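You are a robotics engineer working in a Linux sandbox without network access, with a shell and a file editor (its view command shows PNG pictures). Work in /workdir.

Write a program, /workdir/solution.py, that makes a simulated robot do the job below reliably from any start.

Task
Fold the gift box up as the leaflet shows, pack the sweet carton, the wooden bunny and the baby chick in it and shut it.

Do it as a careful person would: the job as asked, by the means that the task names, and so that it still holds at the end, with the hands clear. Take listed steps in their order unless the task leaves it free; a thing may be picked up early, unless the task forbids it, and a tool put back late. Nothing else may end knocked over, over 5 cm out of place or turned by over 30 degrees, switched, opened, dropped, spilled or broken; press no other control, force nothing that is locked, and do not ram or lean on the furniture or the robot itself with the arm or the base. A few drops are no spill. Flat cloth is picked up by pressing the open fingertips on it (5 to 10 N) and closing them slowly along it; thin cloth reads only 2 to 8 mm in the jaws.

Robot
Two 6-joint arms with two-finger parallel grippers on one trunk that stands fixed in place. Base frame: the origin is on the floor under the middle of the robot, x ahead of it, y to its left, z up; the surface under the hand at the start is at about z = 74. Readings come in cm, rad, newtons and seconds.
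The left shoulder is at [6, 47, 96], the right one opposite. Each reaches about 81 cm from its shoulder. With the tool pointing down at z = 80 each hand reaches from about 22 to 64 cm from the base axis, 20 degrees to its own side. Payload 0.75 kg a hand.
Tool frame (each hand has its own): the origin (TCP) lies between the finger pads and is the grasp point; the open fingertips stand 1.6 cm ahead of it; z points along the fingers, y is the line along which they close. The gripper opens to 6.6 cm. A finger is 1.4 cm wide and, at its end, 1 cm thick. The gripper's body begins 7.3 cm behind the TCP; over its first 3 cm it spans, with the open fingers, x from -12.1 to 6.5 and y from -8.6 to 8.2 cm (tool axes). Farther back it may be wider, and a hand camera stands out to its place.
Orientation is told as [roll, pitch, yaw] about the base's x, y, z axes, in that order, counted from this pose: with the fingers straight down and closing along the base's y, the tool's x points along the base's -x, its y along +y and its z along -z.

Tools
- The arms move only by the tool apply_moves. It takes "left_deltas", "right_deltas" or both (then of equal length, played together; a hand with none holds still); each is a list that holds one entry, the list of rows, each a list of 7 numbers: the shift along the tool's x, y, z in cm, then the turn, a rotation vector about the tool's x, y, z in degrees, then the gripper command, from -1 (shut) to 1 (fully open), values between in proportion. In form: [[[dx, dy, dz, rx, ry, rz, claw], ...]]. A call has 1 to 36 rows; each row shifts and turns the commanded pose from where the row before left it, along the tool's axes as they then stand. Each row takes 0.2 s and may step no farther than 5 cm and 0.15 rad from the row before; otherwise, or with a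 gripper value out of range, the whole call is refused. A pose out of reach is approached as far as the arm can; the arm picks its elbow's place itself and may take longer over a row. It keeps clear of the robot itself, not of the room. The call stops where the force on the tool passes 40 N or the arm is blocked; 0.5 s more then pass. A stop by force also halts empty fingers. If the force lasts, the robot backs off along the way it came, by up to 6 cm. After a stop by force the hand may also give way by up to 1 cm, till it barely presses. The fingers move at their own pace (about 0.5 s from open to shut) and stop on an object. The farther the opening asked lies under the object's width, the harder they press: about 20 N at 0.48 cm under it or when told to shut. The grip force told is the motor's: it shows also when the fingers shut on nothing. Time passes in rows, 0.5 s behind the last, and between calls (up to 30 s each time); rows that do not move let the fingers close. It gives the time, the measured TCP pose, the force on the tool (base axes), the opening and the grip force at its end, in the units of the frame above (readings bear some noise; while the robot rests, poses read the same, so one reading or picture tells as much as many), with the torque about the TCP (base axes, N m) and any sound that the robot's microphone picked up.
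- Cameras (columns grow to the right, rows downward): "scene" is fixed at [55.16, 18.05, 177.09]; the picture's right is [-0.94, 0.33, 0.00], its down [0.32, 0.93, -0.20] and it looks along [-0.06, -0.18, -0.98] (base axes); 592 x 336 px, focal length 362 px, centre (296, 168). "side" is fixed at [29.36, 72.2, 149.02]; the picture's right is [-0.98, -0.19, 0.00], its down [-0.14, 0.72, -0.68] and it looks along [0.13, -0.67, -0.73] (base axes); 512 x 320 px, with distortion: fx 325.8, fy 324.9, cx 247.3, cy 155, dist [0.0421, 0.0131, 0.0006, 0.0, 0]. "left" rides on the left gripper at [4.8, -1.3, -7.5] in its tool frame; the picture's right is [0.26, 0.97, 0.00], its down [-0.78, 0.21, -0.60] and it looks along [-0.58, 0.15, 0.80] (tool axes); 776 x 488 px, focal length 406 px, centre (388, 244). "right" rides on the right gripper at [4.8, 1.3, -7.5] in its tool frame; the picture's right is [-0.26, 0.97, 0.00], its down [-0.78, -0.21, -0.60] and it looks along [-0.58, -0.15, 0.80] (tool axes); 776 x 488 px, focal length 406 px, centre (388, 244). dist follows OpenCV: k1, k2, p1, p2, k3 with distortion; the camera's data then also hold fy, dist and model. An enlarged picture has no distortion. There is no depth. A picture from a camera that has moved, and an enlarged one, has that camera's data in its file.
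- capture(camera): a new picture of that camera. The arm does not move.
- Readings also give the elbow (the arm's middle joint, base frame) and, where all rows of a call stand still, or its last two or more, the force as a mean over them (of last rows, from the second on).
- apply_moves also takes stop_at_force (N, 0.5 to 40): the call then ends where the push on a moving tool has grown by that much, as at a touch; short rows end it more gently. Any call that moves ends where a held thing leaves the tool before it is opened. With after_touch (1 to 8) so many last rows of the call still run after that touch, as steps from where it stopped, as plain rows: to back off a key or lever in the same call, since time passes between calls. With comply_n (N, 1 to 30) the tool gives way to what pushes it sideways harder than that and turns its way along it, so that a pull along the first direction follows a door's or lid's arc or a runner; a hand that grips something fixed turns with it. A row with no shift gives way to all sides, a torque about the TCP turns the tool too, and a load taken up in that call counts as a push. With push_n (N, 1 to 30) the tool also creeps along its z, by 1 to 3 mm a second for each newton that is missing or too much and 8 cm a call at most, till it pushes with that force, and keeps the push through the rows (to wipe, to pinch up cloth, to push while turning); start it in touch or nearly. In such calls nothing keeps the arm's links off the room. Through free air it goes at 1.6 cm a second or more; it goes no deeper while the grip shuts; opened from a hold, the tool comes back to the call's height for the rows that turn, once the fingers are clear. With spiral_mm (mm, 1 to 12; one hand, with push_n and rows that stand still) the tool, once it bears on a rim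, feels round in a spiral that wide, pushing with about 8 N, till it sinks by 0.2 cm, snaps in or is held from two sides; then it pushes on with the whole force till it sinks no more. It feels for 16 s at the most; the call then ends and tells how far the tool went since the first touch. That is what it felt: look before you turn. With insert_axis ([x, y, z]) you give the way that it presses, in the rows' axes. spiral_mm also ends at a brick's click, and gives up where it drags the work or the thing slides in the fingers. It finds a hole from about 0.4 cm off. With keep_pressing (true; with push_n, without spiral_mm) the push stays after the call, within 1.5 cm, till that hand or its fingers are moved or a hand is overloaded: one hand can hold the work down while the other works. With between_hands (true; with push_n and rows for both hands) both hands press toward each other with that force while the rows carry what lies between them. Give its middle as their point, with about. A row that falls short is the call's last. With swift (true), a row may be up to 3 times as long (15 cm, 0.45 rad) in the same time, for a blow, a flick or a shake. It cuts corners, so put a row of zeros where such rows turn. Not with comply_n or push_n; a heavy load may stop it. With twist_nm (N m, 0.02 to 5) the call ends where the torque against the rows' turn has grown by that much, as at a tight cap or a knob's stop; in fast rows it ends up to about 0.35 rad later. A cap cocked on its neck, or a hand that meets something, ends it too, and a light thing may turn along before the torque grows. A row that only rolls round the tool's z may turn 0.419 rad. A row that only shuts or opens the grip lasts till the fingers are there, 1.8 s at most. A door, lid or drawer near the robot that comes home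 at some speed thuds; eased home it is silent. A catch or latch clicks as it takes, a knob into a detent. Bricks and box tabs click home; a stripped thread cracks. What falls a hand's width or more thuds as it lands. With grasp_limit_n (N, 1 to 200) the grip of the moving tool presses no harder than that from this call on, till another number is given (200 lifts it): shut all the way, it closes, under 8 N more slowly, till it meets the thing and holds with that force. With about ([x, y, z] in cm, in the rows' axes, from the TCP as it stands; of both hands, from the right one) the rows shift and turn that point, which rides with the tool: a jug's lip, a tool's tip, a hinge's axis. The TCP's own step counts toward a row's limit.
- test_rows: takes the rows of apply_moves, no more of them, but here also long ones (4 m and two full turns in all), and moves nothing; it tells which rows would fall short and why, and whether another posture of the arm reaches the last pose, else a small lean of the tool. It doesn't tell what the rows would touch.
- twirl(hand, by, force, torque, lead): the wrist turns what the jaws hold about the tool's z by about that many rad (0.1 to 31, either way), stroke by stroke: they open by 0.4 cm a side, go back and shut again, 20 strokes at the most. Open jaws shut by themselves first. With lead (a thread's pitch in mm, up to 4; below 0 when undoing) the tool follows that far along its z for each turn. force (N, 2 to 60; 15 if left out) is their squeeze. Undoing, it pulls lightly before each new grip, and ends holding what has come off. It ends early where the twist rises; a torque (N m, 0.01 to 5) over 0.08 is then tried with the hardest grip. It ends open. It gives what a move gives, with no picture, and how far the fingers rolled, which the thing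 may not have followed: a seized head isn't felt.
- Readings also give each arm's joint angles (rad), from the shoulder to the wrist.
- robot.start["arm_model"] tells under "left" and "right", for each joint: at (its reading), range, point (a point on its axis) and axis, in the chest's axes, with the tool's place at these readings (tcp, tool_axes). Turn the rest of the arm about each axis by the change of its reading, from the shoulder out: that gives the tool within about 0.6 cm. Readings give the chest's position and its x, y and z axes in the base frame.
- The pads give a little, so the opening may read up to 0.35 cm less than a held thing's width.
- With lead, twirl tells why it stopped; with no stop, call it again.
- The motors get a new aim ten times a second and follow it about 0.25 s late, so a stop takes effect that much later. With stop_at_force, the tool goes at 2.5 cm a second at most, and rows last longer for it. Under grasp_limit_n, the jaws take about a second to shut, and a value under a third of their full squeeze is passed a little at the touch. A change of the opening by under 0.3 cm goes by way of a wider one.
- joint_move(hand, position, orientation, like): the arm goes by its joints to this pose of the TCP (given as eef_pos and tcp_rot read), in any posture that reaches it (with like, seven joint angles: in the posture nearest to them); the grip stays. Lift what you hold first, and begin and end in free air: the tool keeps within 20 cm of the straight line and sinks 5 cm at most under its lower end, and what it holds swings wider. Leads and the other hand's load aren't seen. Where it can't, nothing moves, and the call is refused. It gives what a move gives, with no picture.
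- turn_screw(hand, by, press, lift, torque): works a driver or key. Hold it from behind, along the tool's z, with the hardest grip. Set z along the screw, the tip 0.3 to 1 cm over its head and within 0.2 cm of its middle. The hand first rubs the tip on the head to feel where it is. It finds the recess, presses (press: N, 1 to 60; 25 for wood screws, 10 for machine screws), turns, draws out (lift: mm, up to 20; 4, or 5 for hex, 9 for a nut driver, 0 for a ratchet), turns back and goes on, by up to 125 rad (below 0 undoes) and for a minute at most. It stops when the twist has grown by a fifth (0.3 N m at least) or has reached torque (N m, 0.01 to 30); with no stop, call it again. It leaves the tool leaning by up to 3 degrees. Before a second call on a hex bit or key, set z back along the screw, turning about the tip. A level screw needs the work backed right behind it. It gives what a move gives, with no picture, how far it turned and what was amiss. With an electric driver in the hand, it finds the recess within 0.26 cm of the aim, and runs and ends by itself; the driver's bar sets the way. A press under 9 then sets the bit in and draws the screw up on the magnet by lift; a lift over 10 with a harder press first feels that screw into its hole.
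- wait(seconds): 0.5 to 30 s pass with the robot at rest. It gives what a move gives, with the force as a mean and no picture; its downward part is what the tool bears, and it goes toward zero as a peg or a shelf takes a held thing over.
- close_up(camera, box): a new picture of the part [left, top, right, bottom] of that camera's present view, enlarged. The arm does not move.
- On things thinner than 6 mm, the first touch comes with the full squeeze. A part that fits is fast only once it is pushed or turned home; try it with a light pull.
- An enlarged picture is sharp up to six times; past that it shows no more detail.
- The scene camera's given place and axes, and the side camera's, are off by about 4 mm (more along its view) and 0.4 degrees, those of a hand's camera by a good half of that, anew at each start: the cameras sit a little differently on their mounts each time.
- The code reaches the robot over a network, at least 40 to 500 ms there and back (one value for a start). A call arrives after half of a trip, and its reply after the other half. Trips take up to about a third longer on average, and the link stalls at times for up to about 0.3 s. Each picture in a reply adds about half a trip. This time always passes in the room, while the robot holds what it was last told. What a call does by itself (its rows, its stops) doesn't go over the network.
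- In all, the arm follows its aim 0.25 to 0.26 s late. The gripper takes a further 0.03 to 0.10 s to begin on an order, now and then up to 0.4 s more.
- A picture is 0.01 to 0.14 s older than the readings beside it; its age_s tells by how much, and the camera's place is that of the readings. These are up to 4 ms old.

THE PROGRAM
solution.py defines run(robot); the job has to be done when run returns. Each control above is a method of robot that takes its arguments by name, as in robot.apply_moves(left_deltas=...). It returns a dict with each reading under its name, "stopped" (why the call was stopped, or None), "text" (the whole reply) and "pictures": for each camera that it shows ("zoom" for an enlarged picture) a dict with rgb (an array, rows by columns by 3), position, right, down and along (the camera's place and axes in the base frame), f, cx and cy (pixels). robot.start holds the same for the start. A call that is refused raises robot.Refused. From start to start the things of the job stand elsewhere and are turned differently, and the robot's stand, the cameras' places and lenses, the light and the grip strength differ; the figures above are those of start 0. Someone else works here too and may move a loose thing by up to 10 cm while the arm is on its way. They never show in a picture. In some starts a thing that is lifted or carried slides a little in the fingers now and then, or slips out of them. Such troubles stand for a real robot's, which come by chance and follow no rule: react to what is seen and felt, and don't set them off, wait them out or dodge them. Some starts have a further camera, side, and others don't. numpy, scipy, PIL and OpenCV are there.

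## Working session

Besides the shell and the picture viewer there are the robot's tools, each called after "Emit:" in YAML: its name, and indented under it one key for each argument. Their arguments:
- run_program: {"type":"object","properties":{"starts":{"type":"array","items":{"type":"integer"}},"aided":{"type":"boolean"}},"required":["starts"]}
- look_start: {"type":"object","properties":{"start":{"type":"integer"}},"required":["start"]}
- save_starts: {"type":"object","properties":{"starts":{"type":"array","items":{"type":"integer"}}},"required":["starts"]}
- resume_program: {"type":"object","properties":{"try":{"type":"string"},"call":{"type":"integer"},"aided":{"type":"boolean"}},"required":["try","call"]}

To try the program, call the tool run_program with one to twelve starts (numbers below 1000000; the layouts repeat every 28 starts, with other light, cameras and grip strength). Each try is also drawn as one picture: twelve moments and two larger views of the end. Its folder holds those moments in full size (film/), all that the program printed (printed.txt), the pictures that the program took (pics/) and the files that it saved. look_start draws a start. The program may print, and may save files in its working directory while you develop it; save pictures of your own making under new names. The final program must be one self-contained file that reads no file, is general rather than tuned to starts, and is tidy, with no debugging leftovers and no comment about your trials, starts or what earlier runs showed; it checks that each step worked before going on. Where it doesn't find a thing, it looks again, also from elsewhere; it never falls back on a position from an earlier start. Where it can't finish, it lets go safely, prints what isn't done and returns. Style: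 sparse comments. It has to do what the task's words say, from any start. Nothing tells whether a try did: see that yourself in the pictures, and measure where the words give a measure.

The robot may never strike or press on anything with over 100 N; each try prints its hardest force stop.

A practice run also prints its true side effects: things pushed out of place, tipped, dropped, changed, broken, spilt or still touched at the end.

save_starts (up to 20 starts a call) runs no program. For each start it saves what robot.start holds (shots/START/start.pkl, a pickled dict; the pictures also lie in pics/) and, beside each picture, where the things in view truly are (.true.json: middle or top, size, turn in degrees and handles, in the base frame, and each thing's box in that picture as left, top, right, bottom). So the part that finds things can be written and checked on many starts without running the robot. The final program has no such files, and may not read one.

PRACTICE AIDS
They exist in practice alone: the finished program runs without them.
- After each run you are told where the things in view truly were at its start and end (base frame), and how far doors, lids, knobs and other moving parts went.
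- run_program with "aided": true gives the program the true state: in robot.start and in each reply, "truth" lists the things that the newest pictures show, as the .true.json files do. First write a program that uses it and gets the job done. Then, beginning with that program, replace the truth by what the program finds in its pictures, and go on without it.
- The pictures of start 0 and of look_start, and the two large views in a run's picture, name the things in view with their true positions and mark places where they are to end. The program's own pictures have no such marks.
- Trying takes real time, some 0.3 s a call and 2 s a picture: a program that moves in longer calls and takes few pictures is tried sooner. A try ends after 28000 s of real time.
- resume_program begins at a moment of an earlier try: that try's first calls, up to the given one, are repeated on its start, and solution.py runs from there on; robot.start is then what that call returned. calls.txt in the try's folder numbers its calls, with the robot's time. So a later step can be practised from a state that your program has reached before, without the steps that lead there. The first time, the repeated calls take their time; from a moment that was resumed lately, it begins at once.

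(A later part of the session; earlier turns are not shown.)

```bash
cd /workdir && cat m_task.py
```

```text
from m_plan import *

# ---------------------------------------------------------------- folding
PRELOAD = 3.8
# each gift's way into the box, as y there and height over its final place; the bunny shoves the carton aside to make room
WAYS_IN = {"carton": [(-3.8, 1.5), (-3.8, 0)], "bunny": [(1.3, 1.5), (1.3, 0.3), (-0.45, 0.3), (0, 0.3), (0, 0)], "chick": [(4.5, 1.4), (3.95, 0.2), (3.95, 0)]}


def rim_stance(p, inward, edge, tilt, lean, camera):
    """The pose with the lowest corner of the shut fingers' back at p, facing an edge of the card.

    The tool tilts along the edge and leans away from the card; its camera looks along the edge (1) or against it (-1)."""
    R = tool_axes(-Z, cross(camera * edge, -Z))
    R = turn(cross(inward, Z), lean) @ turn(cross(Z, edge), tilt) @ R
    return p - R[:, 1] * np.sign(R[:, 1] @ inward) - 0.7 * R[:, 0] * np.sign(R[:, 0] @ edge), R


def side_wall(h):
    return tuple(f"{h} {part}" for part in ("outer", "top", "inner", "front ear", "back ear"))


class Folder(Planner):
    def __init__(self, robot):
        super().__init__(robot)
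        self.bent = {}
        self.attempt = 1

    def pressing(self, kind, g, seeds, spread, force, grip=-1, limit=6.5):
        """Ways to press the blank on the table: a place and a stance."""
        def plan(x, y, *stance):
            R = self.stance(g, *stance)
            return way(self.at(g, x, min(y, limit), CARD) + Z * bear(R, Z, gap_of(grip)), R, grip, -force * Z), ("floor", *side_wall(g)[:3])
        return Hold(kind, plan, seeds, spread, force)

    def on_floor(self, g):
        return self.pressing("floor", g, [(0, 1, -25, 25, 30), (0, 4, -25, 45, 80)], (1.5, 2, 8, 8, 20), 18)

    def on_flap(self, g):
        return self.pressing("flap", g, [(0, 18.5, 0, 17, -90), (0, 18.5, 0, 35, 90)], (0, 0.5, 0, 8, 0), 14, 1, 19.5)

    def on_front(self, g):
        """Ways to pinch the standing front wall."""
        def plan(y, out, camera):
            R = self.stance(g, 0, out, camera)
            return way(self.box.folded({"front": 91}).point([-WIDE - 3.6, SIDE[g] * min(y, 5.5), 0], "front"), R, grip_of(3)), ("front",)
        return Hold("front", plan, [(2.8, 35, -90), (4, 30, 90), (1.4, 33, -90)], (1, 7, 0), 7, pinch=True)

    def on_tuck(self, g):
        """Ways to pinch the standing tuck flap."""
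        def plan(out, aside, camera):
            c, s = polar(out)
            R = tool_axes(self.box.vector([-c, -SIDE[g] * s, 0], "tuck"), self.box.vector([0, 0, -SIDE[g] * camera], "tuck"))
            return way(self.box.point([TUCK_AT + 2.0, SIDE[g] * aside, 0], "tuck"), R, 0), ("tuck", "lid")
        return Hold("tuck", plan, [(35, 4, 1), (55, 5, 1), (55, 5, -1)], (12, 0.5, 0), 2, pinch=True)

    def behind(self, g):
        """Ways to set a finger behind the box, so that it can't slide away."""
        def plan(y, height, *stance):
            R, n = self.stance(g, *stance), -self.box.vector(Z, "back")
            return way(self.box.point([WIDE + height, SIDE[g] * y, 0], "back") + n * (0.1 + bear(R, n)), R, -1), ("back", "lid")
        return Hold("behind", plan, [(3, 3.5, 45, 65, camera) for camera in (0, 90, 180)], (1, 0.5, 8, 6, 30), 0)

    def catch_edge(self, h, p, R, inward):
        """Sets the shut fingertips on the table and slides them to p, against an edge. Gives what to add to a place on the edge's way up."""
        arm = self.arms[h]
        self.travel(h, p - 1.3 * inward + Z, R, -1)
        self.settle(h)
        self.move(h, way(p - 1.3 * inward, speed=3), way(push=-5 * Z))
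        error = (arm.pose[0] - p) * Z
        self.move(h, way(p + error, push=PRELOAD * inward - 5 * Z, speed=2), *[way(push=PRELOAD * inward - f * Z) for f in (4, 3, 2)])
        error = error + np.interp((arm.pose[0] - p) @ inward, (-1.3, -0.4, 0, 0.6), (-0.9, 0, 0, 0.6)) * inward
        self.move(h, way(p + error, push=PRELOAD * inward - 1.5 * Z))
        return lambda spot: spot + error + inward * np.interp(spot[2] - p[2], (0, 1.5), (0.1, 0.3 + 0.3 * min(self.attempt, 3)))

    def lift_back(self, h):
        """Raises back wall, lid and tuck flap as one, by the flap's side edge."""
        inward, ahead = self.along(h, 0, -1, 0), self.box.vector(X)

        def pose(a, tilt):
            c, s = polar(a)
            ce, se = polar(a + min(a / 4, 3))
            R = turn(self.box.vector([ce, 0, se]), -SIDE[h] * np.interp(a, (0, 3, 10, 20, 36), (-4, 7, 13, 16, 35))) @ self.stance(h, -tilt, 0, 0)
            return self.at(h, WIDE + 17.7 * c, 7.84, 17.7 * s) - R[:, 1] * np.sign(R[:, 1] @ inward) + 0.7 * R[:, 0] * np.sign(R[:, 0] @ ahead), R

        def plan(tilt):
            return [(way(*pose(a, tilt), -1), self.box.folded({"back": b, "lid": b / 4}), ("tuck", "lid")) for a, b in ((0, 0), (3, 2), (20, 17), (44, 38))]

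        def act(tilt):
            felt = self.catch_edge(h, *pose(0, tilt), inward)

            def arc(*angles):
                return [way(felt(pose(a, tilt)[0]), pose(a, tilt)[1], push=PRELOAD * inward, speed=12) for a in angles]
            self.move(h, *arc(0.5, 1.2, 2, 3, 6, 10, 15, 20, 25, 30, 35, 40, 44))
            self.wait(6)
            self.move(h, *arc(36, 28), way(), way(pose(28, tilt)[0] - 3 * inward))
            return {"back": 18, "lid": 4}
        return Step(h, plan, [(14,)], (4,), act, self.on_floor(OTHER[h]))

    def bend_back(self, h, angle):
        """Hooks the shut fingers behind the tuck flap and bends the back wall over."""
        now = self.box["back"]
        start = max(now - 14, 5)
        deep, rest = 7.84 - min(2.84, 17.8 * np.radians(now - start) * 0.8), max(0.6 * angle - 14, start)

        def pose(a, y, *option):
            c, s = polar(a)
            stance = (np.interp(a, (start, angle), ends) for ends in zip(option[:3], option[3:]))
            return self.at(h, WIDE + 17.8 * c + 0.9 * s, y, 17.8 * s - 0.9 * c), self.stance(h, *stance)

        def plan(*option):
            return [(way(*pose(start, y, *option), -1), self.box, touched) for y, touched in ((10.5, ()), (deep, ("tuck", "lid")))] + \
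                   [(way(*pose(a + 6, 5, *option), -1), self.box.folded({"back": a, "lid": 9}), ("tuck", "lid")) for a in np.linspace(now + 10, angle, 5)]

        def act(*option):
            self.travel(h, *pose(start, 10.5, *option), -1)
            self.move(h, way(*pose(start, deep, *option), speed=8), *[way(*pose(a, 5, *option), speed=12) for a in np.linspace(start, angle + 6, 14)[1:]])
            self.wait(8 if angle > 100 else 5)
            self.bent["back"] = angle
            self.move(h, *[way(*pose(a, 5, *option), speed=12) for a in np.linspace(angle, rest, 8)], way(*pose(rest, 11, *option)))
            return {"back": 0.58 * angle, "lid": 5}
        if now < 40:
            return Step(h, plan, [(0, 48, 90, 0, 48, 90)], (8, 2, 15, 8, 6, 20), act, self.on_floor(OTHER[h]))
        return Step(h, plan, [(0, 40, 60, 0, 20, 30), (0, 40, 0, 0, 25, 0)], (8, 4, 25, 8, 8, 25), act, self.on_flap(OTHER[h]))

    def carry(self, h, place):
        """Moves the box by its standing tuck flap."""
        boxes = [self.box.placed(at) for at in np.linspace(self.box.state[:3], place, 7)]

        def pose(box, out, aside, back=0.0):
            c, s = polar(out)
            R = tool_axes(box.vector([-c, -SIDE[h] * s, 0], "tuck"), box.vector([0, 0, -SIDE[h]], "tuck"))
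            return box.point([TUCK_AT + 1.0, SIDE[h] * aside, 0], "tuck") - back * R[:, 2], R

        def plan(*option):
            return [(way(*pose(box, *option), 0), box, ("tuck", "lid")) for box in boxes[::3]]

        def act(*option):
            path = [pose(box, *option) for box in boxes]
            self.travel(h, *pose(self.box, *option, 7), 1)
            self.confirm()
            self.move(h, way(*path[0], speed=8), way(grip=-1), way(), way(), way())
            self.carrying = True
            self.move(h, *[way(p + 3 * Z, R, speed=6) for p, R in path], way(), way())
            self.carrying, self.box = False, boxes[-1]
            self.move(h, way(*path[-1], speed=4), way(), way(grip=1), way(), way(), way(*pose(self.box, *option, 7), speed=8))
            return {}
        return Step(h, plan, [(30, 4), (55, 5)], (12, 0.5), act)

    def lift_front(self, h):
        """Raises the front wall by its edge."""
        forward, edge = self.box.vector(X), self.along(h, 0, 1, 0)

        def pose(a, aside, tilt, camera):
            c, s = polar(a)
            r = np.interp(a, (20, 45), (5.98, 4.8))
            return rim_stance(self.at(h, -WIDE - r * c - 0.1 * s, aside, r * s), forward, edge, tilt, np.interp(a, (0, 10, 50), (-4, 10, 15)), camera)

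        def plan(*option):
            return [(way(*pose(a, *option), -1), self.box.folded({"front": a}), ("front",)) for a in (0, 12, 50, 95)]

        def act(*option):
            felt = self.catch_edge(h, *pose(0, *option), forward)

            def arc(angles, speed):
                return [way(felt(pose(a, *option)[0]), pose(a, *option)[1], push=np.interp(a, (40, 70), (PRELOAD, 0)) * forward, speed=speed) for a in angles]
            self.move(h, *arc((2, 5, 10, 17, 25, 33, 42), 8))
            self.move(h, *arc(np.linspace(50, 100, 7), 6))
            self.wait(5)
            self.move(h, way(self.at(h, -9, option[0], 5.2), speed=8), way(self.at(h, -9.5, option[0], 7)))
            return {"front": 50}
        hold = self.pressing("far floor", OTHER[h], [(2, 3, -22, 30, 182)], (0.7, 0.5, 7, 7, 20), 18)
        return Step(h, plan, [(3.5, 11, 1), (3.5, 11, -1)], (0.4, 3, 0), act, hold)

    def bend(self, h, name, spot, angle, seeds, spread, hold):
        """Pushes a panel over at a spot on its back and keeps it there a while, so that it springs back to stand square."""
        now = self.box[name]

        def pose(a, *option):
            R = self.stance(h, *(np.interp(a, (45, 148), ends) for ends in zip(option[:3], option[-3:])))
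            box = self.box.folded({name: a})
            n = -box.vector(Z, name)
            return box.point([spot[0], SIDE[h] * spot[1], 0], name) + n * (0.1 + bear(R, n)), R

        def plan(*option):
            return [(way(*pose(now - 22, *option), -1), self.box, ())] + [(way(*pose(a, *option), -1), self.box.folded({name: a}), (name,)) for a in np.linspace(now, angle, 7)]

        def act(*option):
            self.travel(h, *pose(now - 22, *option), -1)
            self.move(h, *[way(*pose(a, *option), speed=6) for a in np.linspace(now - 22, angle, 18)[1:]])
            self.wait(8)
            self.bent[name] = angle
            self.move(h, *[way(*pose(a, *option), speed=8) for a in np.linspace(angle, 67, 7)[1:]])
            return {name: 0.59 * angle}
        return Step(h, plan, seeds, spread, act, hold)

    def bend_front(self, h, angle):
        return self.bend(h, "front", (-WIDE - 4.8, 2.2), angle, [(-22, 12, 90)], (6, 8, 20), self.on_flap(OTHER[h]))

    def fold_ear(self, h, wall, angle):
        x, seeds = (8.3, [(3, 45, 82, -24, 59, 70)]) if wall == "back" else (-8.3, [(-15, 8, 135, -7, 9, 185), (-18, 38, 40, -12, 62, 76)])
        return self.bend(h, f"{h} {wall} ear", (x, EAR_AT + 3.9), angle, seeds, (10, 10, 30) * 2, self.on_front(OTHER[h]))

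    def fold_wing(self, h, angle):
        seeds = [(4, 68, 150, -50, 69, 182), (5, 60, 85, -45, 59, -80)]
        return self.bend(h, f"{h} wing", (16.8, WING_AT + 4.1), angle, seeds, (10, 8, 30) * 2, self.on_tuck(OTHER[h]))

    def square_back(self, h):
        """Pulls the back wall upright by its ear."""
        name = f"{h} back ear"
        boxes = [self.box.folded({"back": a, name: 90}) for a in (self.box["back"], 90)]

        def pose(box, tilt, camera, back=0):
            R = self.stance(h, 90 - box["back"] - tilt, 0, camera)
            return box.point([8.4, SIDE[h] * (EAR_AT + 3.6), 0], name) - back * R[:, 2], R

        def plan(*option):
            return [(way(*pose(box, *option), grip_of(2)), box, (name, f"{h} front ear")) for box in boxes]

        def act(*option):
            self.travel(h, *pose(boxes[0], *option, 5), grip_of(3))
            self.move(h, way(*pose(boxes[0], *option), speed=6), *[way(grip=-1)] * 4)
            self.move(h, way(*pose(boxes[1], *option), push=-4 * Z, speed=2), *[way(push=-4 * Z)] * 15)
            self.move(h, way(), *[way(grip=grip_of(3))] * 3, way(*pose(boxes[1], *option, 5), speed=8))
            return {"back": 85, name: 90}
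        return Step(h, plan, [(45, 0), (38, 180)], (6, 0), act, self.on_front(OTHER[h]))

    def rolled(self, h, outer, over):
        top = min(0.7 * over, 90)
        return self.box.folded({f"{h} outer": outer, f"{h} top": top, f"{h} inner": over - top})

    def lift_side(self, h):
        """Bends a side flap's free end up by its edge."""
        inward, edge = self.along(h, 0, -1, 0), -self.box.vector(X)

        def pose(a, x, tilt):
            c, s = polar(a)
            return rim_stance(self.at(h, x, 15.4 + 5.98 * c, 5.98 * s), inward, edge, np.interp(a, (2, 20), (7, tilt)), np.interp(a, (0, 9, 33), (-4, 10, 25)), -1)

        def plan(*option):
            return [(way(*pose(a, *option), -1), self.rolled(h, 0, a), (f"{h} inner",)) for a in (0, 20, 33, 62)]

        def act(*option):
            felt = self.catch_edge(h, *pose(0, *option), inward)
            self.move(h, *[way(felt(pose(a, *option)[0]), pose(a, *option)[1], push=-PRELOAD * self.along(h, 0, *polar(a)), speed=8) for a in (2, 5, 9, 19, 33, 48, 62)])
            self.wait(4)
            self.move(h, way(*pose(45, *option), speed=8), way(pose(30, *option)[0] - 3 * inward))
            return {f"{h} top": 5, f"{h} inner": 23}
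        return Step(h, plan, [(0, 0)], (0.4, 5), act, self.on_front(OTHER[h]))

    def on_side(self, h, box, lean, gap, reach, x, tilt):
        """The pose with the inner finger on the back of a side wall's free end, that far from its crease."""
        inward, inner = self.along(h, 0, -1, 0), f"{h} inner"
        R = turn(cross(inward, Z), lean) @ self.stance(h, -tilt, 0, 0)
        n, out = -box.vector(Z, inner), -R[:, 1] * np.sign(R[:, 1] @ inward)
        under = (5.8 - reach) * np.tan(np.radians(np.clip(90 - lean - box[f"{h} outer"] - box.over(h), 0, 35)))
        p = box.point([x, SIDE[h] * (INNER_AT + reach), 0], inner) + n * (0.1 + under + bear(R, n, -1)) + (0.5 + gap / 2) * out
        return p, R, grip_of(gap)

    def raise_side(self, h):
        """Gets under a side wall's lifted end and pushes the wall up against the ears."""
        inward, over = self.along(h, 0, -1, 0), self.box.over(h)
        boxes = [self.rolled(h, *a) for a in ((10, over + 28), (24, max(over + 28, 54)), (44, 63), (66, 68), (89, 80), (62, 62), (40, 36))]

        def entry(x, tilt, late):
            R = self.on_side(h, self.box, 28, 0, 0, x, tilt)[1]
            edges = [self.rolled(h, 0, over + a).point([x, SIDE[h] * 21.4, 0], f"{h} inner") for a in (0, 10, 22)]
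            under = R[:, 2] * min(edges[0][2] - TABLE - 0.65, 1.6) / -R[2, 2] - R[:, 1] * np.sign(R[:, 1] @ inward) + 0.3 * inward
            return [way(edges[0] + under - 1.8 * inward, R, -1)] + [way(edge + under, speed=4) for edge in edges]

        def course(x, tilt, late):
            return [way(*self.on_side(h, box, lean, 0, reach, x, np.interp(box[f"{h} outer"], (0, 90), (tilt, late))), speed=6)
                    for box, lean, reach in zip(boxes, (28, 26, 22, 20, 20, 20, 22), (3.6, 3, 2.8, 2.6, 2.6, 2.6, 2.6))]

        def plan(*option):
            return [(point, box, side_wall(h)) for point, box in zip(entry(*option)[:1] + course(*option), [self.box] + boxes)]

        def act(*option):
            self.travel(h, *entry(*option)[0][:3])
            self.move(h, *entry(*option), *course(*option)[:5], *[way()] * 15)
            self.move(h, *course(*option)[5:])
            return {f"{h} outer": 48, f"{h} top": 10, f"{h} inner": 28}
        return Step(h, plan, [(0, 0, 28)], (0.4, 5, 4), act, self.on_front(OTHER[h]))

    def roll_side(self, h):
        """Rolls a raised side wall over the ears and draws its tabs into their slots between the fingers."""
        outer, over = self.box[f"{h} outer"], self.box.over(h)
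        # the outer wall's and the rolled-over part's angles, the tool's lean and opening, and the finger's place on the inner wall
        course = [(outer, over, 16, 3, 1.2), (outer + 4, over + 16, 16, 3, 1.2), (75, over + 18, 14, 3, 1.2), (91, over + 20, 12, 3, 1.3)]
        if over > 75:
            course = [(a, over + b, 20, 2.3, 1.8) for a, b in ((outer, 0), (outer + 4, 4), (80, 6), (91, 10))]
        course += [c for c in [(90, 110, 8, 2.8, 1.6), (90, 135, 4, 2.4, 2.0), (90, 155, 2, 2, 2.4)] if c[1] > over + 25] + [(90, 170, 0, 1.5, 2.6), (90, 180, 0, 0.7, 2.5)]
        boxes = [self.box] + [self.rolled(h, *c[:2]).folded({"lid": -5}) for c in course[1:]]

        def path(x, tilt, late):
            poses = [self.on_side(h, box, *c[2:], x, np.interp(c[0], (50, 90), (tilt, late))) for box, c in zip(boxes, course)]
            return [(poses[0][0] - 2 * self.box.vector(Z, f"{h} inner"), *poses[0][1:])] + poses

        def plan(*option):
            return [(way(*pose), box, side_wall(h)) for pose, box in zip(path(*option), [self.box] + boxes)]

        def act(*option):
            poses = path(*option)
            p, R, _ = poses[-1]
            self.travel(h, *poses[0])
            self.move(h, *[way(*pose, speed=5) for pose in poses[1:5]])
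            for pose in poses[5:-1]:
                self.move(h, way(*pose, speed=2), *[way()] * 5)
            self.wait(3)
            for lift in (0.3, 0.7, 1.2):
                self.move(h, way(p + lift * Z, R, -1, speed=1), *[way()] * 5, grasp_limit_n=10)
                if self.arms[h].gap < 0.8:
                    break
            if self.arms[h].gap < 1.3:
                self.move(h, way(), way(), way(p - 0.9 * Z, push=-6 * Z, speed=2), way(push=-6 * Z), grasp_limit_n=3)
            self.move(h, way(grip=grip_of(2.5), push=-3 * Z), way(), way(p - 4.5 * R[:, 2], speed=8), grasp_limit_n=200)
            return {f"{h} outer": 90, f"{h} top": 88, f"{h} inner": 92}
        return Step(h, plan, [(0.8, 20, 31)], (0.3, 6, 2), act, self.on_front(OTHER[h]))

    def click_side(self, h):
        """Presses a rolled wall down till its tabs click."""
        def pose(x, *stance):
            R = self.stance(h, *stance)
            return self.at(h, x, 8.85, HIGH + 0.3) + Z * bear(R, Z), R

        def plan(*option):
            return [(way(*pose(*option), -1), self.box, side_wall(h)[:3])]

        def act(*option):
            p, R = pose(*option)
            self.travel(h, p + 1.5 * Z, R, -1)
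            self.move(h, way(p, speed=3), way(push=-6 * Z), way(push=-14 * Z), *[way(push=-23 * Z)] * 3)
            self.move(h, way(), way(p + 3 * Z, speed=8))
            return {f"{h} outer": 90, f"{h} top": 90, f"{h} inner": 90}
        return Step(h, plan, [(0, -14, 4, 180), (0, -33, 4, 0)], (0.3, 6, 2, 8), act, self.on_front(OTHER[h]))

    def pack(self, h, gift):
        arm, wide = self.arms[h], grip_of(gift.width + 1.5)

        def poses(ahead, out, flip, pick_ahead, pick_out):
            R = turn(Z, gift.heading + flip - self.box.state[2]) @ self.stance(h, ahead + pick_ahead, out + pick_out, 180)
            S = self.stance(h, ahead, out, 180)
            height, x = 0.25 + bear(R, Z, gift.width + 1.5), 0.5 - 0.6 * polar(flip)[0] * (gift.name == "bunny")
            course = [self.box.point([x, y, 0.1 + max(height, 0.15 + bear(S, Z, gift.width)) + up]) for y, up in WAYS_IN[gift.name]]
            return gift.foot + height * Z, R, [course[0] + 7 * Z] + course, S

        def plan(*option):
            p, R, course, S = poses(*option)
            return [(way(p + up * Z, R, wide), self.box, ()) for up in (0, 8)] + [None] + \
                   [(way(goal, S, grip_of(gift.width)), self.box, ("floor",)) for goal in (course[0], course[1], course[-1])]

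        def set_down(R, course):
            self.travel(h, course[0], R, load=gift.width)
            self.settle(h)
            self.move(h, way(course[1], speed=8))
            if abs(arm.gap - gift.width) > 1.3 or arm.pose[0][2] > course[1][2] + 0.9:
                raise Failed(f"the {gift.name} did not get down")
            self.move(h, *[way(p, speed=3) for p in course[2:]], way())
            self.carrying = False
            self.move(h, way(grip=grip_of(arm.gap + 0.5)), way(), way(), way(course[-1] + 1.2 * Z, speed=3), way(course[1] + 2 * Z), way(course[0], speed=8), grasp_limit_n=200)

        def act(*option):
            p, R, course, S = poses(*option)
            self.travel(h, p + 5.5 * Z, R, wide)
            self.settle(h)
            self.confirm()
            p = p + self.aim(h, gift)
            self.move(h, way(p + 4 * Z, speed=6), way(p), way(), way(grip=-1), *[way()] * 5, grasp_limit_n=14)
            if abs(arm.gap - gift.width) > 1.3:
                raise Failed(f"the {gift.name} is not in the fingers")
            self.carrying = True
            try:
                self.move(h, way(p + 8 * Z, speed=10))
                set_down(S, course)
            except Failed:
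                if self.carrying and arm.gap > 1.5:
                    self.back_out(h)
                    set_down(R, [p + 8 * Z, p + 1.5 * Z, p])
                raise
            self.note({gift.name: Gift(gift.name, [*course[-1][:2], TABLE + CARD], self.box.state[2] - option[2])})
            return {}
        seeds = [(-18, 0, flip, 0, 0) for flip in (0, 180) + (90, 270) * (gift.name == "chick")]
        return Step(h, plan, seeds, (2, 0.7, 0, 2.5, 0.7 if gift.name == "chick" else 1.6), act)

    def fold_tuck(self, h, angle):
        """Pinches the tuck flap from the side and turns it about its crease."""
        now, left = self.box["tuck"], self.box.folded({"tuck": 0.6 * angle})

        def bent(a):
            return self.box.folded({"tuck": a, "lid": self.box["lid"] + min((a - now) / 2, 9)})

        def pose(box, slant, camera, back=0.0):
            c, s = polar(slant)
            R = tool_axes(box.vector([-s, -SIDE[h] * c, 0], "tuck"), box.vector([0, 0, camera], "tuck"))
            return box.point([TUCK_AT + 2.8, SIDE[h] * 5.8, 0], "tuck") - back * R[:, 2], R

        def plan(*option):
            boxes = [bent(a) for a in np.linspace(now, angle, 5)]
            return [(way(*pose(self.box, *option, 5), 0), self.box, ("tuck",))] + [(way(*pose(box, *option), -0.9), box, ("tuck", f"{h} wing")) for box in boxes]

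        def act(*option):
            self.travel(h, *pose(self.box, *option, 5), 0.3)
            self.move(h, way(*pose(self.box, *option), speed=6), *[way(grip=-1)] * 4)
            self.move(h, *[way(*pose(bent(a), *option), speed=5) for a in np.linspace(now, angle, 12)[1:]])
            self.wait(7)
            self.move(h, way(*pose(bent(0.8 * angle), *option), speed=5), way(*pose(left, *option)), *[way(grip=-0.4)] * 3, way(*pose(left, *option, 6), speed=8))
            return {"tuck": 0.59 * angle}
        return Step(h, plan, [(17, 1), (17, -1)], (10, 0), act, self.behind(OTHER[h]))

    def shut_lid(self, h):
        """Brings the lid down with a finger on the tuck flap, which it bends in, and then with the other one on the lid."""
        back, tuck, total = self.box["back"], self.box["tuck"], self.box["back"] + self.box["lid"]
        course = [(total, tuck - 25), (total, tuck), (total + 14, tuck + 16)] + [c for c in [(122, 98), (138, 112), (148, 113), (157, 111)] if c[0] > total + 18]
        boxes, ends = ([self.box.folded({"lid": a - back, "tuck": t}) for a, t in part] for part in (course, ((167, 100), (180, 90))))

        def path(y, out, first, last, camera):
            poses = []
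            for box, (a, _) in zip(boxes, course):
                R, n = self.stance(h, np.interp(a, (100, 150), (first, last)), out, camera), -box.vector(Z, "tuck")
                rear = R[:, 1] * np.sign(R[:, 1] @ self.box.vector(X))
                p = box.point([TUCK_AT + 2.7, SIDE[h] * y, 0], "tuck") + n * (0.1 + 0.7 * abs(R[:, 0] @ n) + max(n @ rear, 0))
                poses.append((p + 2.25 * rear, R, grip_of(4.5)))
            return poses + [(box.point([TUCK_AT - 4.2, SIDE[h] * y, 0], "lid") + Z * (0.1 + 0.7 * abs(R[2, 0])) - 3.2 * rear, R, grip_of(6.4)) for box in ends]

        def plan(*option):
            return [(way(*pose), box, ("tuck", "lid")) for pose, box in zip(path(*option), [self.box] + boxes[1:] + ends)]

        def act(*option):
            poses = path(*option)
            self.travel(h, *poses[0])
            for pose in poses[1:]:
                self.move(h, way(*pose, speed=4))
            self.move(h, way(push=-6 * Z), way(push=-10 * Z))
            self.wait(10)
            self.move(h, way(poses[-1][0] + 5 * Z, speed=5))
            return {"lid": 178 - back, "tuck": 90}
        return Step(h, plan, [(0, 25, 0, -12, 90), (0, 25, 0, -12, -90)], (1, 8, 8, 4, 0), act, self.behind(OTHER[h]))
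```

```bash
cd /workdir && cat m_vision.py m_cal.py
```

```text
from m_box import *

# ---------------------------------------------------------------- pictures


def sample(image, uv, outside=0.0):
    return map_coordinates(image, [uv[..., 1] - 0.5, uv[..., 0] - 0.5], order=1, cval=outside)


class View:
    def __init__(self, picture, pose=None):
        self.rgb = picture["rgb"]
        self.f, self.centre = picture["f"], np.array([picture["cx"], picture["cy"]])
        self.size = np.array(self.rgb.shape[1::-1])
        self.p, self.R = pose or told_pose(picture)
        smooth = cv2.GaussianBlur(self.rgb.astype(np.float32), (0, 0), 0.8)
        r, g, b = np.moveaxis(smooth, 2, 0)
        self.smooth = smooth
        self.magenta = r + b - 2 * g
        self.light = np.log(g + 8)
        lr, lb = np.log((r + 6) / (g + 6)), np.log((b + 6) / (g + 6))
        self.pink = ((lr + lb > 0.17) & (lr > 0.1) & (r > 45)).astype(np.float32)
        self.wood = ((lb < -0.13) & (lr + lb < 0.1) & (r > 50)).astype(np.float32)
        self.blue = ((lb - lr > 0.2) & (lb > 0.03) & (b > 60)).astype(np.float32)
        self.pale = ((np.abs(lr) < 0.13) & (np.abs(lb) < 0.13) & (g > 100)).astype(np.float32)
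        self.lr, self.lb = lr, lb

    def project(self, P, pose=None):
        p, R = pose or (self.p, self.R)
        d = (np.asarray(P, float) - p) @ R
        return self.centre + self.f * d[..., :2] / np.maximum(d[..., 2:], 0.1)

    def rays(self, uv):
        d = (np.asarray(uv, float) - self.centre) / self.f
        return np.concatenate([d, np.ones_like(d[..., :1])], -1) @ self.R.T

    def on_level(self, uv, z):
        d = self.rays(uv)
        return self.p + d * (z - self.p[2]) / d[..., 2:]


def told_pose(picture):
    axes = np.column_stack([picture["right"], picture["down"], picture["along"]])
    return np.array(picture["position"], float), Rotation.from_matrix(axes).as_matrix()


def shifted(pose, d):
    return pose[0] + d[:3], rot(d[3:]) @ pose[1]


def find_blank(view):
    """Matches the flat blank's shape to the pink on the table. Gives the box and the share of it that is seen."""
    cells = 2
    gx, gy = np.meshgrid(np.arange(-20, 100, 1 / cells), np.arange(-70, 80, 1 / cells), indexing="ij")
    uv = view.project(np.dstack([gx, gy, np.full(gx.shape, TABLE + CARD)]))
    pink, wood = sample(view.pink, uv), sample(view.wood, uv)
    tx, ty = np.meshgrid(*[np.arange(-30 * cells, 30 * cells + 1) / cells] * 2, indexing="ij")
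    best = (-np.inf,)
    for yaw in range(-180, 180, 3):
        c, s = np.cos(np.radians(yaw)), np.sin(np.radians(yaw))
        shape = (label_at(c * tx + s * ty, c * ty - s * tx) >= 0).astype(np.float32)
        score = cv2.matchTemplate(pink - wood, shape, cv2.TM_CCORR) / shape.sum()
        i, j = np.unravel_index(score.argmax(), score.shape)
        if score[i, j] > best[0]:
            best = (score[i, j], gx[i, j] + 30, gy[i, j] + 30, yaw)
    return flat_box(*best[1:]), best[0]


def seen_edges(view, box):
    """The box's edge points in sight: index, side of the card, pixel, outward normal, what lies beyond."""
    k = np.arange(len(EDGE_AT))
    R = box.R[EDGE_PANEL]
    P = box.edges(k, np.zeros(len(k)))
    along, out = np.einsum("nij,nj->ni", R, EDGE_ALONG), np.einsum("nij,nj->ni", R, EDGE_OUT)
    u = view.project(P)
    t = view.project(P + 0.01 * along) - u
    n = unit(np.c_[t[:, 1], -t[:, 0]] + 1e-12)
    n *= np.where(((view.project(P + 0.01 * out) - u) * n).sum(1) < 0, -1, 1)[:, None]
    lift = CARD / 2 * np.sign(((view.project(P + 0.01 * R[:, :, 2]) - u) * n).sum(1))
    depth = (P - view.p) @ view.R[:, 2]
    reach = (0.3 * view.f / np.maximum(depth, 1))[:, None]
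    first = box.cast(view.p, view.rays(u - 0.3 * reach * n))[1]
    inside = box.cast(view.p, view.rays(u - reach * n))[0]
    beyond = box.cast(view.p, view.rays(u + reach * n))[0]
    ok = (depth > 3) & (first > depth - 0.5) & (inside >= 0) & (u > 4).all(1) & (u < view.size - 4).all(1)
    ok &= np.linalg.norm(t, axis=1) > 0.3 * 0.01 * view.f / np.maximum(depth, 1)
    k, lift = k[ok], lift[ok]
    return k, lift, view.project(box.edges(k, lift)), n[ok], beyond[ok]


def nearest_step(strength, t, reach):
    """Where along each line the strongest step lies, near ones preferred."""
    j = (strength * np.exp(-0.5 * (t / reach) ** 2)).argmax(1)
    w = np.where(np.abs(np.arange(len(t)) - j[:, None]) <= 2, np.maximum(strength, 0) ** 2, 0)
    return w @ t / (w.sum(1) + 1e-9), strength[np.arange(len(j)), j] > 0


def outline_points(view, u, n, reach, beyond):
    t = np.arange(-reach - 3, reach + 3.01, 0.5)
    line = u[:, None] + n[:, None] * t[:, None]
    pink, other, m = sample(view.pink, line), sample(beyond, line), sample(view.magenta, line)
    strength = np.where((pink[:, :-12] > 0.9) & (other[:, 12:] > 0.9), m[:, 4:-8] - m[:, 8:-4], 0)
    d, ok = nearest_step(strength, t[6:-6], reach)
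    return u + n * d[:, None], ok


def locate_camera(view, box, search):
    """Fits the camera's pose to the flat blank. Gives the pose and its covariance, or None."""
    told = (view.p, view.R)
    d = np.zeros(6)
    flat = np.flatnonzero(label_at(*(EDGE_AT + 0.9 * EDGE_OUT).T[:2]) < 0)
    if search:
        score = cv2.GaussianBlur(view.pink - view.wood, (0, 0), 4)
        inner, outer = (box.point(EDGE_AT[flat[::2]] + s * EDGE_OUT[flat[::2]]) for s in (-0.9, 0.9))
        shifts = np.stack(np.meshgrid(*[np.arange(-search, search + 1, 5)] * 2), -1).reshape(-1, 1, 2)
        best = -np.inf
        for roll in np.radians(np.arange(-10, 11, 2.5)):
            for ahead in (-2, 0, 2):
                trial = np.r_[ahead * view.R[:, 2], roll * view.R[:, 2]]
                pose = shifted(told, trial)
                s = (sample(score, view.project(inner, pose) + shifts) - sample(score, view.project(outer, pose) + shifts)).sum(1)
                if s.max() > best:
                    best, (du, dv) = s.max(), shifts[s.argmax(), 0] / view.f
                    d = trial + np.r_[0, 0, 0, dv * view.R[:, 0] - du * view.R[:, 1]]
    for reach in (20, 16, 12, 8, 5, 3, 3):
        view.p, view.R = shifted(told, d)
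        k, lift, u, n, _ = seen_edges(view, box)
        target, ok = outline_points(view, u, n, reach, view.wood)
        ok &= np.isin(k, flat)
        if ok.sum() < 40:
            return None
        P, target, n = box.edges(k[ok], lift[ok]), target[ok], n[ok]
        fit = least_squares(lambda d: np.r_[((view.project(P, shifted(told, d)) - target) * n).sum(1), 0.1 * d[:3]],
                            d, loss="cauchy", f_scale=max(0.5, reach / 6))
        d = fit.x
    if np.median(np.abs(fit.fun)) > 0.5 or np.percentile(np.abs(fit.fun), 85) > 1.2:
        return None
    view.p, view.R = shifted(told, d)
    return (view.p, view.R), 0.4 ** 2 * np.linalg.inv(fit.jac.T @ fit.jac)


# ---------------------------------------------------------------- the table and the things on it
CELL = 0.5
TABLE_X, TABLE_Y = np.meshgrid(np.arange(10, 85, CELL), np.arange(-55, 55, CELL), indexing="ij")


def blobs(mask, close):
    mask = cv2.morphologyEx(mask.astype(np.uint8), cv2.MORPH_CLOSE, np.ones((close, close), np.uint8))
    return sorted(cv2.findContours(mask, cv2.RETR_EXTERNAL, cv2.CHAIN_APPROX_SIMPLE)[0], key=cv2.contourArea, reverse=True)


def hull(mask, area):
    """The cells within the convex hull of all patches of at least that many square cm."""
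    mask = cv2.morphologyEx(mask.astype(np.uint8), cv2.MORPH_OPEN, np.ones((2, 2), np.uint8))
    patches = [outline for outline in blobs(mask, 3) if cv2.contourArea(outline) * CELL ** 2 > area]
    return cv2.fillPoly(0 * mask, [cv2.convexHull(np.concatenate(patches))] if patches else [], 1) > 0


def survey(view):
    """How far each cell of the table is from its edge, the tray and the leaflet, and points on these two."""
    uv = view.project(np.dstack([TABLE_X, TABLE_Y, np.full(TABLE_X.shape, TABLE + 0.4)]))
    table = hull(sample(view.wood + view.pink, uv) > 0.5, 250)
    tray = hull((sample(view.blue, uv) > 0.5) & table, 15)
    paper = hull((sample(view.pale, uv) > 0.5) & table & ~tray & (TABLE_X > 48), 60)
    beyond = np.cumsum(paper, 0) > 0
    foot = (np.cumsum(beyond, 0) == 1) & (np.arange(TABLE_Y.shape[1]) % 4 == 0)
    rim = tray & (np.indices(tray.shape) % 3 == 0).all(0)
    points = [np.c_[TABLE_X[m] + 0.45 * z, TABLE_Y[m], np.tile([TABLE + z, m is rim], (m.sum(), 1))] for m, z in [(rim, 1)] + [(foot, z) for z in range(0, 28, 3)]]
    free = (table & ~tray & ~beyond).astype(np.uint8)
    return cv2.distanceTransform(free, cv2.DIST_L2, 5) * CELL, np.concatenate(points).astype(np.float32)


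def prism(outline, height):
    return np.array([(x, y, z) for x, y in outline for z in (0, height)], float)


def disc(x, radius):
    return [(x + radius * np.cos(a), radius * np.sin(a)) for a in np.arange(16) * np.pi / 8]


def ball(x, z, radius, half):
    return np.array([(*p, z + half * np.sin(a)) for a in np.linspace(-1.5, 1.5, 7) for p in disc(x, radius * np.cos(a))])


# each gift as convex parts, with the origin under the point where it is gripped and its width along y
GIFTS = {
    "carton": [prism(mirrored([(3, 2), (-3, 2)]), 2.2)],
    "bunny": [prism(disc(-0.4, 1.7), 1.8), prism(disc(2.1, 1.15), 1.8), prism(mirrored([(2.6, 0.9), (4.3, 1.0), (4.8, 0.55)]), 1.8)],
    "chick": [ball(0, 1.3, 1.7, 1.3), ball(0.65, 2.45, 1.05, 1.05)],
}


class Gift:
    def __init__(self, name, foot, heading):
        self.name, self.foot, self.heading = name, np.array(foot, float), heading
        self.parts = [part @ turn(Z, heading).T + foot for part in GIFTS[name]]
        self.width = 2 * float(GIFTS[name][0][:, 1].max())

    def cloud(self):
        points = np.concatenate([np.r_[part[::3], (part[::3] + part.mean(0)) / 2] if len(part) > 12 else np.linspace(part, np.roll(part, 2, 0), 4).reshape(-1, 3)
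                                 for part in self.parts])
        return np.c_[points, np.zeros(len(points))].astype(np.float32)

    def shadow(self, view, corner, shape):
        mask = np.zeros(shape, np.uint8)
        for part in self.parts:
            cv2.fillConvexPoly(mask, cv2.convexHull(np.round((view.project(part) - corner - 0.5) * 8).astype(np.int32)), 1, shift=3)
        return mask


def middle_of(mask):
    m = cv2.moments(mask, True)
    return np.array([m["m10"], m["m01"]]) / max(m["m00"], 1) + 0.5


def find_gift(view, name, level):
    """The gift whose outline best matches a patch of its colour, or None. level(p) is the height of what it would stand on there."""
    lr, lb, green = view.lr, view.lb, view.smooth[..., 1]
    colour = {"carton": (lr < -0.15) & (lr + lb < -0.35) & (green > 40),
              "bunny": (lr > -0.09) & (lb > -0.16) & (lr + lb < 0.16) & (green > 95),
              "chick": (lb < -0.58) & (lr > -0.08) & (green > 50)}[name]
    best, half = (0.62, None), np.concatenate(GIFTS[name]).mean(0)[2]
    for outline in blobs(cv2.morphologyEx(colour.astype(np.uint8), cv2.MORPH_OPEN, np.ones((2, 2), np.uint8)), 3)[:40]:
        u, v, w, h = cv2.boundingRect(outline)
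        spot = view.on_level([u + w / 2, v + h / 2], TABLE + half)
        z, scale = level(spot), view.f / np.linalg.norm(spot - view.p)
        if z is None or not (2.5 < max(w, h) / scale < 12 and cv2.contourArea(outline) > 5 * scale ** 2):
            continue
        corner, shape = np.array([u - w // 2, v - h // 2]), (2 * h, 2 * w)
        patch = cv2.fillPoly(np.zeros(shape, np.uint8), [outline - corner], 1)
        target = view.on_level(corner + middle_of(patch), z + half)

        def match(heading):
            gift = Gift(name, target - half * Z, heading)
            for _ in range(2):
                gift = Gift(name, gift.foot + target - view.on_level(corner + middle_of(gift.shadow(view, corner, shape)), z + half), heading)
            mask = gift.shadow(view, corner, shape)
            return (mask & patch).sum() / (mask | patch).sum(), gift
        found = max(map(match, range(0, 360, 15)), key=lambda m: m[0])
        found = max(map(match, found[1].heading + np.arange(-9, 10, 1.5)), key=lambda m: m[0])
        beak = np.argwhere((lr > 0.45) & (lb < -0.6))[:, ::-1] + 0.5 if name == "chick" else []
        beak = [d for d in view.on_level(beak, z + 2.45) - found[1].foot if 1.2 < math.hypot(*d[:2]) < 2.6] if len(beak) else []
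        if len(beak) > 2:
            found = found[0], match(np.degrees(math.atan2(*np.median(beak, 0)[1::-1])))[1]
        best = max(best, found, key=lambda m: m[0])
    return best[1]
from m_motion import *

# ---------------------------------------------------------------- calibration
VIEWPOINTS = [(45, -10, 0, 33), (10, -15, 25, 33), (45, 10, 15, 30), (85, 5, -10, 33), (110, -15, -25, 33), (60, -25, -25, 30), (30, -20, -15, 36), (0, 5, 30, 30)]
VIEWPOINTS += [(yaw, lean, roll, 35) for lean in (10, 0, 20) for yaw in (60, 30, 90, 5, 115) for roll in (0, 25, -25, 45, -45)]


def pose_error(a, b):
    return np.r_[a[0] - b[0], cv2.Rodrigues(a[1] @ b[1].T)[0].ravel()]


def adjust(arms, scene, box, sightings):
    """Fits the joints' offsets, the cameras' mounts and the blank's place to camera poses seen in the blank's frame.

    A sighting is (camera, joint readings, pose, covariance). Gives the scene camera's pose and the blank."""
    noise = np.diag([0.03] * 3 + [0.001] * 3) ** 2
    whiten = [np.linalg.inv(np.linalg.cholesky(s[3] + noise)) for s in sightings]
    spread = np.r_[np.tile([0.02, 0.02, 0.03, 0.06, 0.06, 0.06], 2), np.tile([0.15] * 3 + [0.004] * 3, 2), [0.5] * 3, [0.007] * 3, 5, 5, 10]

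    def parts(x):
        x = x * spread
        mounts = {h: shifted(arms[h].told_mount, d) for h, d in zip(HANDS, x[12:24].reshape(2, 6))}
        return dict(zip(HANDS, x[:12].reshape(2, 6))), mounts, shifted(scene, x[24:30]), box.state[:3] + x[30:]

    def residuals(x):
        offsets, mounts, fixed, (bx, by, yaw) = parts(x)
        back, out = turn(Z, box.state[2] - yaw), []
        for (name, q, seen, _), W in zip(sightings, whiten):
            p, R = fixed
            if name in arms:
                p, R = arms[name].fk(q + offsets[name])
                p, R = p + R @ mounts[name][0], R @ mounts[name][1]
            out.append(W @ pose_error((back @ (p - [bx, by, 0]) + [*box.state[:2], 0], back @ R), seen))
        return np.r_[np.concatenate(out), x]

    fit = least_squares(residuals, np.zeros(len(spread)))
    offsets, mounts, fixed, place = parts(least_squares(residuals, fit.x, loss="soft_l1", f_scale=2.0).x)
    for h, arm in arms.items():
        arm.offset, arm.mount = offsets[h], mounts[h]
    return fixed, flat_box(*place)


class Eyes(Motion):
    def __init__(self, robot):
        super().__init__(robot)
        self.lens = View(robot.start["pictures"]["scene"])
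        self.scene = self.lens.p, self.lens.R
        self.free, self.room, self.gifts = None, self.things, {}
        self.parked = {}

    def picture(self, h):
        return View(self.call("capture", camera=h)["pictures"][h], self.arms[h].camera())

    def zoom(self, points):
        """An enlarged picture of the scene camera that holds these points."""
        size, uv = self.lens.size, self.lens.project(points, self.scene)
        lo, hi = uv.min(0) - 6, uv.max(0) + 6
        span = size * np.clip(((hi - lo) / size).max(), 1 / 6, 1)
        lo = np.clip((lo + hi - span) / 2, 0, size - span)
        return View(self.call("close_up", camera="scene", box=[int(round(v)) for v in (*lo, *(lo + span))])["pictures"]["zoom"], self.scene)

    def overview(self):
        return self.zoom([(x, y, TABLE) for x in (16, 74) for y in (-48, 46)])

    def travel(self, h, *pose, **args):
        self.parked.pop(h, None)
        super().travel(h, *pose, **args)

    def rest(self, h):
        """Takes a hand out of the way and out of the scene camera's view of the table."""
        if self.parked.get(h) != "rest":
            self.travel(h, np.array([24, SIDE[h] * 54, 100.0]), turn(Z, -SIDE[h] * 20) @ DOWN)
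            self.parked[h] = "rest"

    def watch(self, h):
        """Takes a hand aside, with its camera on the box."""
        if self.parked.get(h) != "watch":
            arm, middle = self.arms[h], np.array([*self.box.state[:2], TABLE + 4])
            eye = middle + [-5, SIDE[h] * 30, 24]
            along = unit(middle + 2 * X - eye)
            right = unit(cross(along, Z))
            R = turn(right, -7) @ np.array([right, cross(along, right), along]).T @ arm.mount[1].T
            self.travel(h, eye - R @ arm.mount[0], R, 1)
            self.parked[h] = "watch"

    def viewpoint(self, h, yaw, lean, roll, distance):
        """A pose from which the hand's camera looks at the blank's middle."""
        arm, s = self.arms[h], SIDE[h]
        R = turn(Z, -s * yaw) @ turn(Y, -lean) @ turn(X, -s * roll) @ DOWN
        aim = R @ arm.mount[1] @ unit([0, -0.15, 1])
        p = self.box.point([5, 0, 0]) - distance * aim - R @ arm.mount[0]
        return p + Z * max(0, TABLE + 12 - p[2]), R

    def sightings(self, h):
        arm, tried, found = self.arms[h], [], []
        for spec in VIEWPOINTS:
            p, R = self.viewpoint(h, *spec)
            q, miss, elbow = arm.posture(p, R)
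            new = all(np.linalg.norm(q - other) > 0.45 for other in tried)
            if len(found) < 8 and len(tried) < 12 and new and ease(arm, q, miss) > 0 and clearance(arm, p, R, 1, self.things, elbow) > 3:
                tried.append(q)
                self.travel(h, p, R, 1)
                if seen := locate_camera(self.picture(h), self.box, 100):
                    found.append((h, arm.q.copy(), *seen))
        self.rest(h)
        return found

    def calibrate(self):
        """Finds the blank and learns from it where the hands and cameras truly are."""
        for h in HANDS:
            self.rest(h)
        for _ in range(4):
            view = self.overview()
            self.free, self.room = survey(view)
            self.things = self.room
            self.box, share = find_blank(view)
            if share < 0.6:
                continue
            before = locate_camera(self.zoom(self.box.point(EDGE_AT)), self.box, 20)
            found = [self.sightings(h) for h in HANDS]
            after = locate_camera(self.zoom(self.box.point(EDGE_AT)), self.box, 20)
            if before and after and min(map(len, found)) > 2 and np.linalg.norm(before[0][0] - after[0][0]) < 1.5:
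                self.scene, self.box = adjust(self.arms, self.scene, self.box, [("scene", None, *before), ("scene", None, *after), *found[0], *found[1]])
                self.free, self.room = survey(self.overview())
                self.find_gifts()
                return
        raise Failed("the flat box is not to be seen")

    def inside(self, gift):
        x, y, _ = self.box.local(gift.foot)
        return abs(x) < WIDE and abs(y) < LONG

    def level(self, p):
        """The height of what a thing at p stands on, or None off the table."""
        i, j = np.round((p[:2] - [TABLE_X[0, 0], TABLE_Y[0, 0]]) / CELL).astype(int)
        if (np.abs(self.box.local(p)[:2]) < [WIDE, LONG]).all():
            return TABLE + CARD
        if np.hypot(*(self.room[self.room[:, 3] > 0, :2] - p[:2]).T).min(initial=9) < 1.2:
            return TABLE + 0.4
        return TABLE if 0 <= i < len(self.free) and 0 <= j < len(self.free[0]) and self.free[i, j] > 0 else None

    def around(self, p, reach):
        return self.zoom([p + [x, y, 0] for x in (-reach, reach) for y in (-reach, reach)])

    def note(self, gifts, but=None):
        self.gifts.update(gifts)
        self.things = np.concatenate([self.room] + [gift.cloud() for name, gift in self.gifts.items() if name != but and not self.inside(gift)])

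    def find_gifts(self, names=GIFTS):
        """Looks for gifts where they were, on the tray and then all over the table. Gives the ones that it has found."""
        tray = self.room[self.room[:, 3] > 0, :3]
        areas = [(self.gifts[name].foot, 7) for name in names if name in self.gifts] + [(tray.mean(0), 12)] * bool(len(tray))
        areas += [(self.box.point([0, 0, 0]), 10)] + [(np.array([x, y, TABLE]), 14) for y in (-32, -7, 18) for x in (30, 54)]
        found = {}
        for area in areas:
            view = self.around(*area)
            found |= {name: gift for name in names if name not in found and (gift := find_gift(view, name, self.level))}
            if len(found) == len(names):
                break
        self.note(found)
        return found

    def aim(self, h, gift):
        """How far beside its reckoned place the hand's camera sees a gift that it is about to grip."""
        seen = find_gift(self.picture(h), gift.name, self.level)
        turned = seen and gift.name != "chick" and abs((seen.heading - gift.heading + 90) % 180 - 90) > 12
        if not seen or turned or np.linalg.norm(seen.foot - gift.foot) > 1.8:
            self.note({gift.name: seen or gift})
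            raise Failed(f"the {gift.name} has moved")
        return seen.foot - gift.foot

    def views(self):
        corners = self.box.edges(np.arange(len(EDGE_AT)), np.zeros(len(EDGE_AT)))
        return [self.zoom(np.r_[corners + [3, 3, 0], corners - [3, 3, 0], corners + 3 * Z])] + [self.picture(h) for h in HANDS if self.parked.get(h) == "watch"]
```

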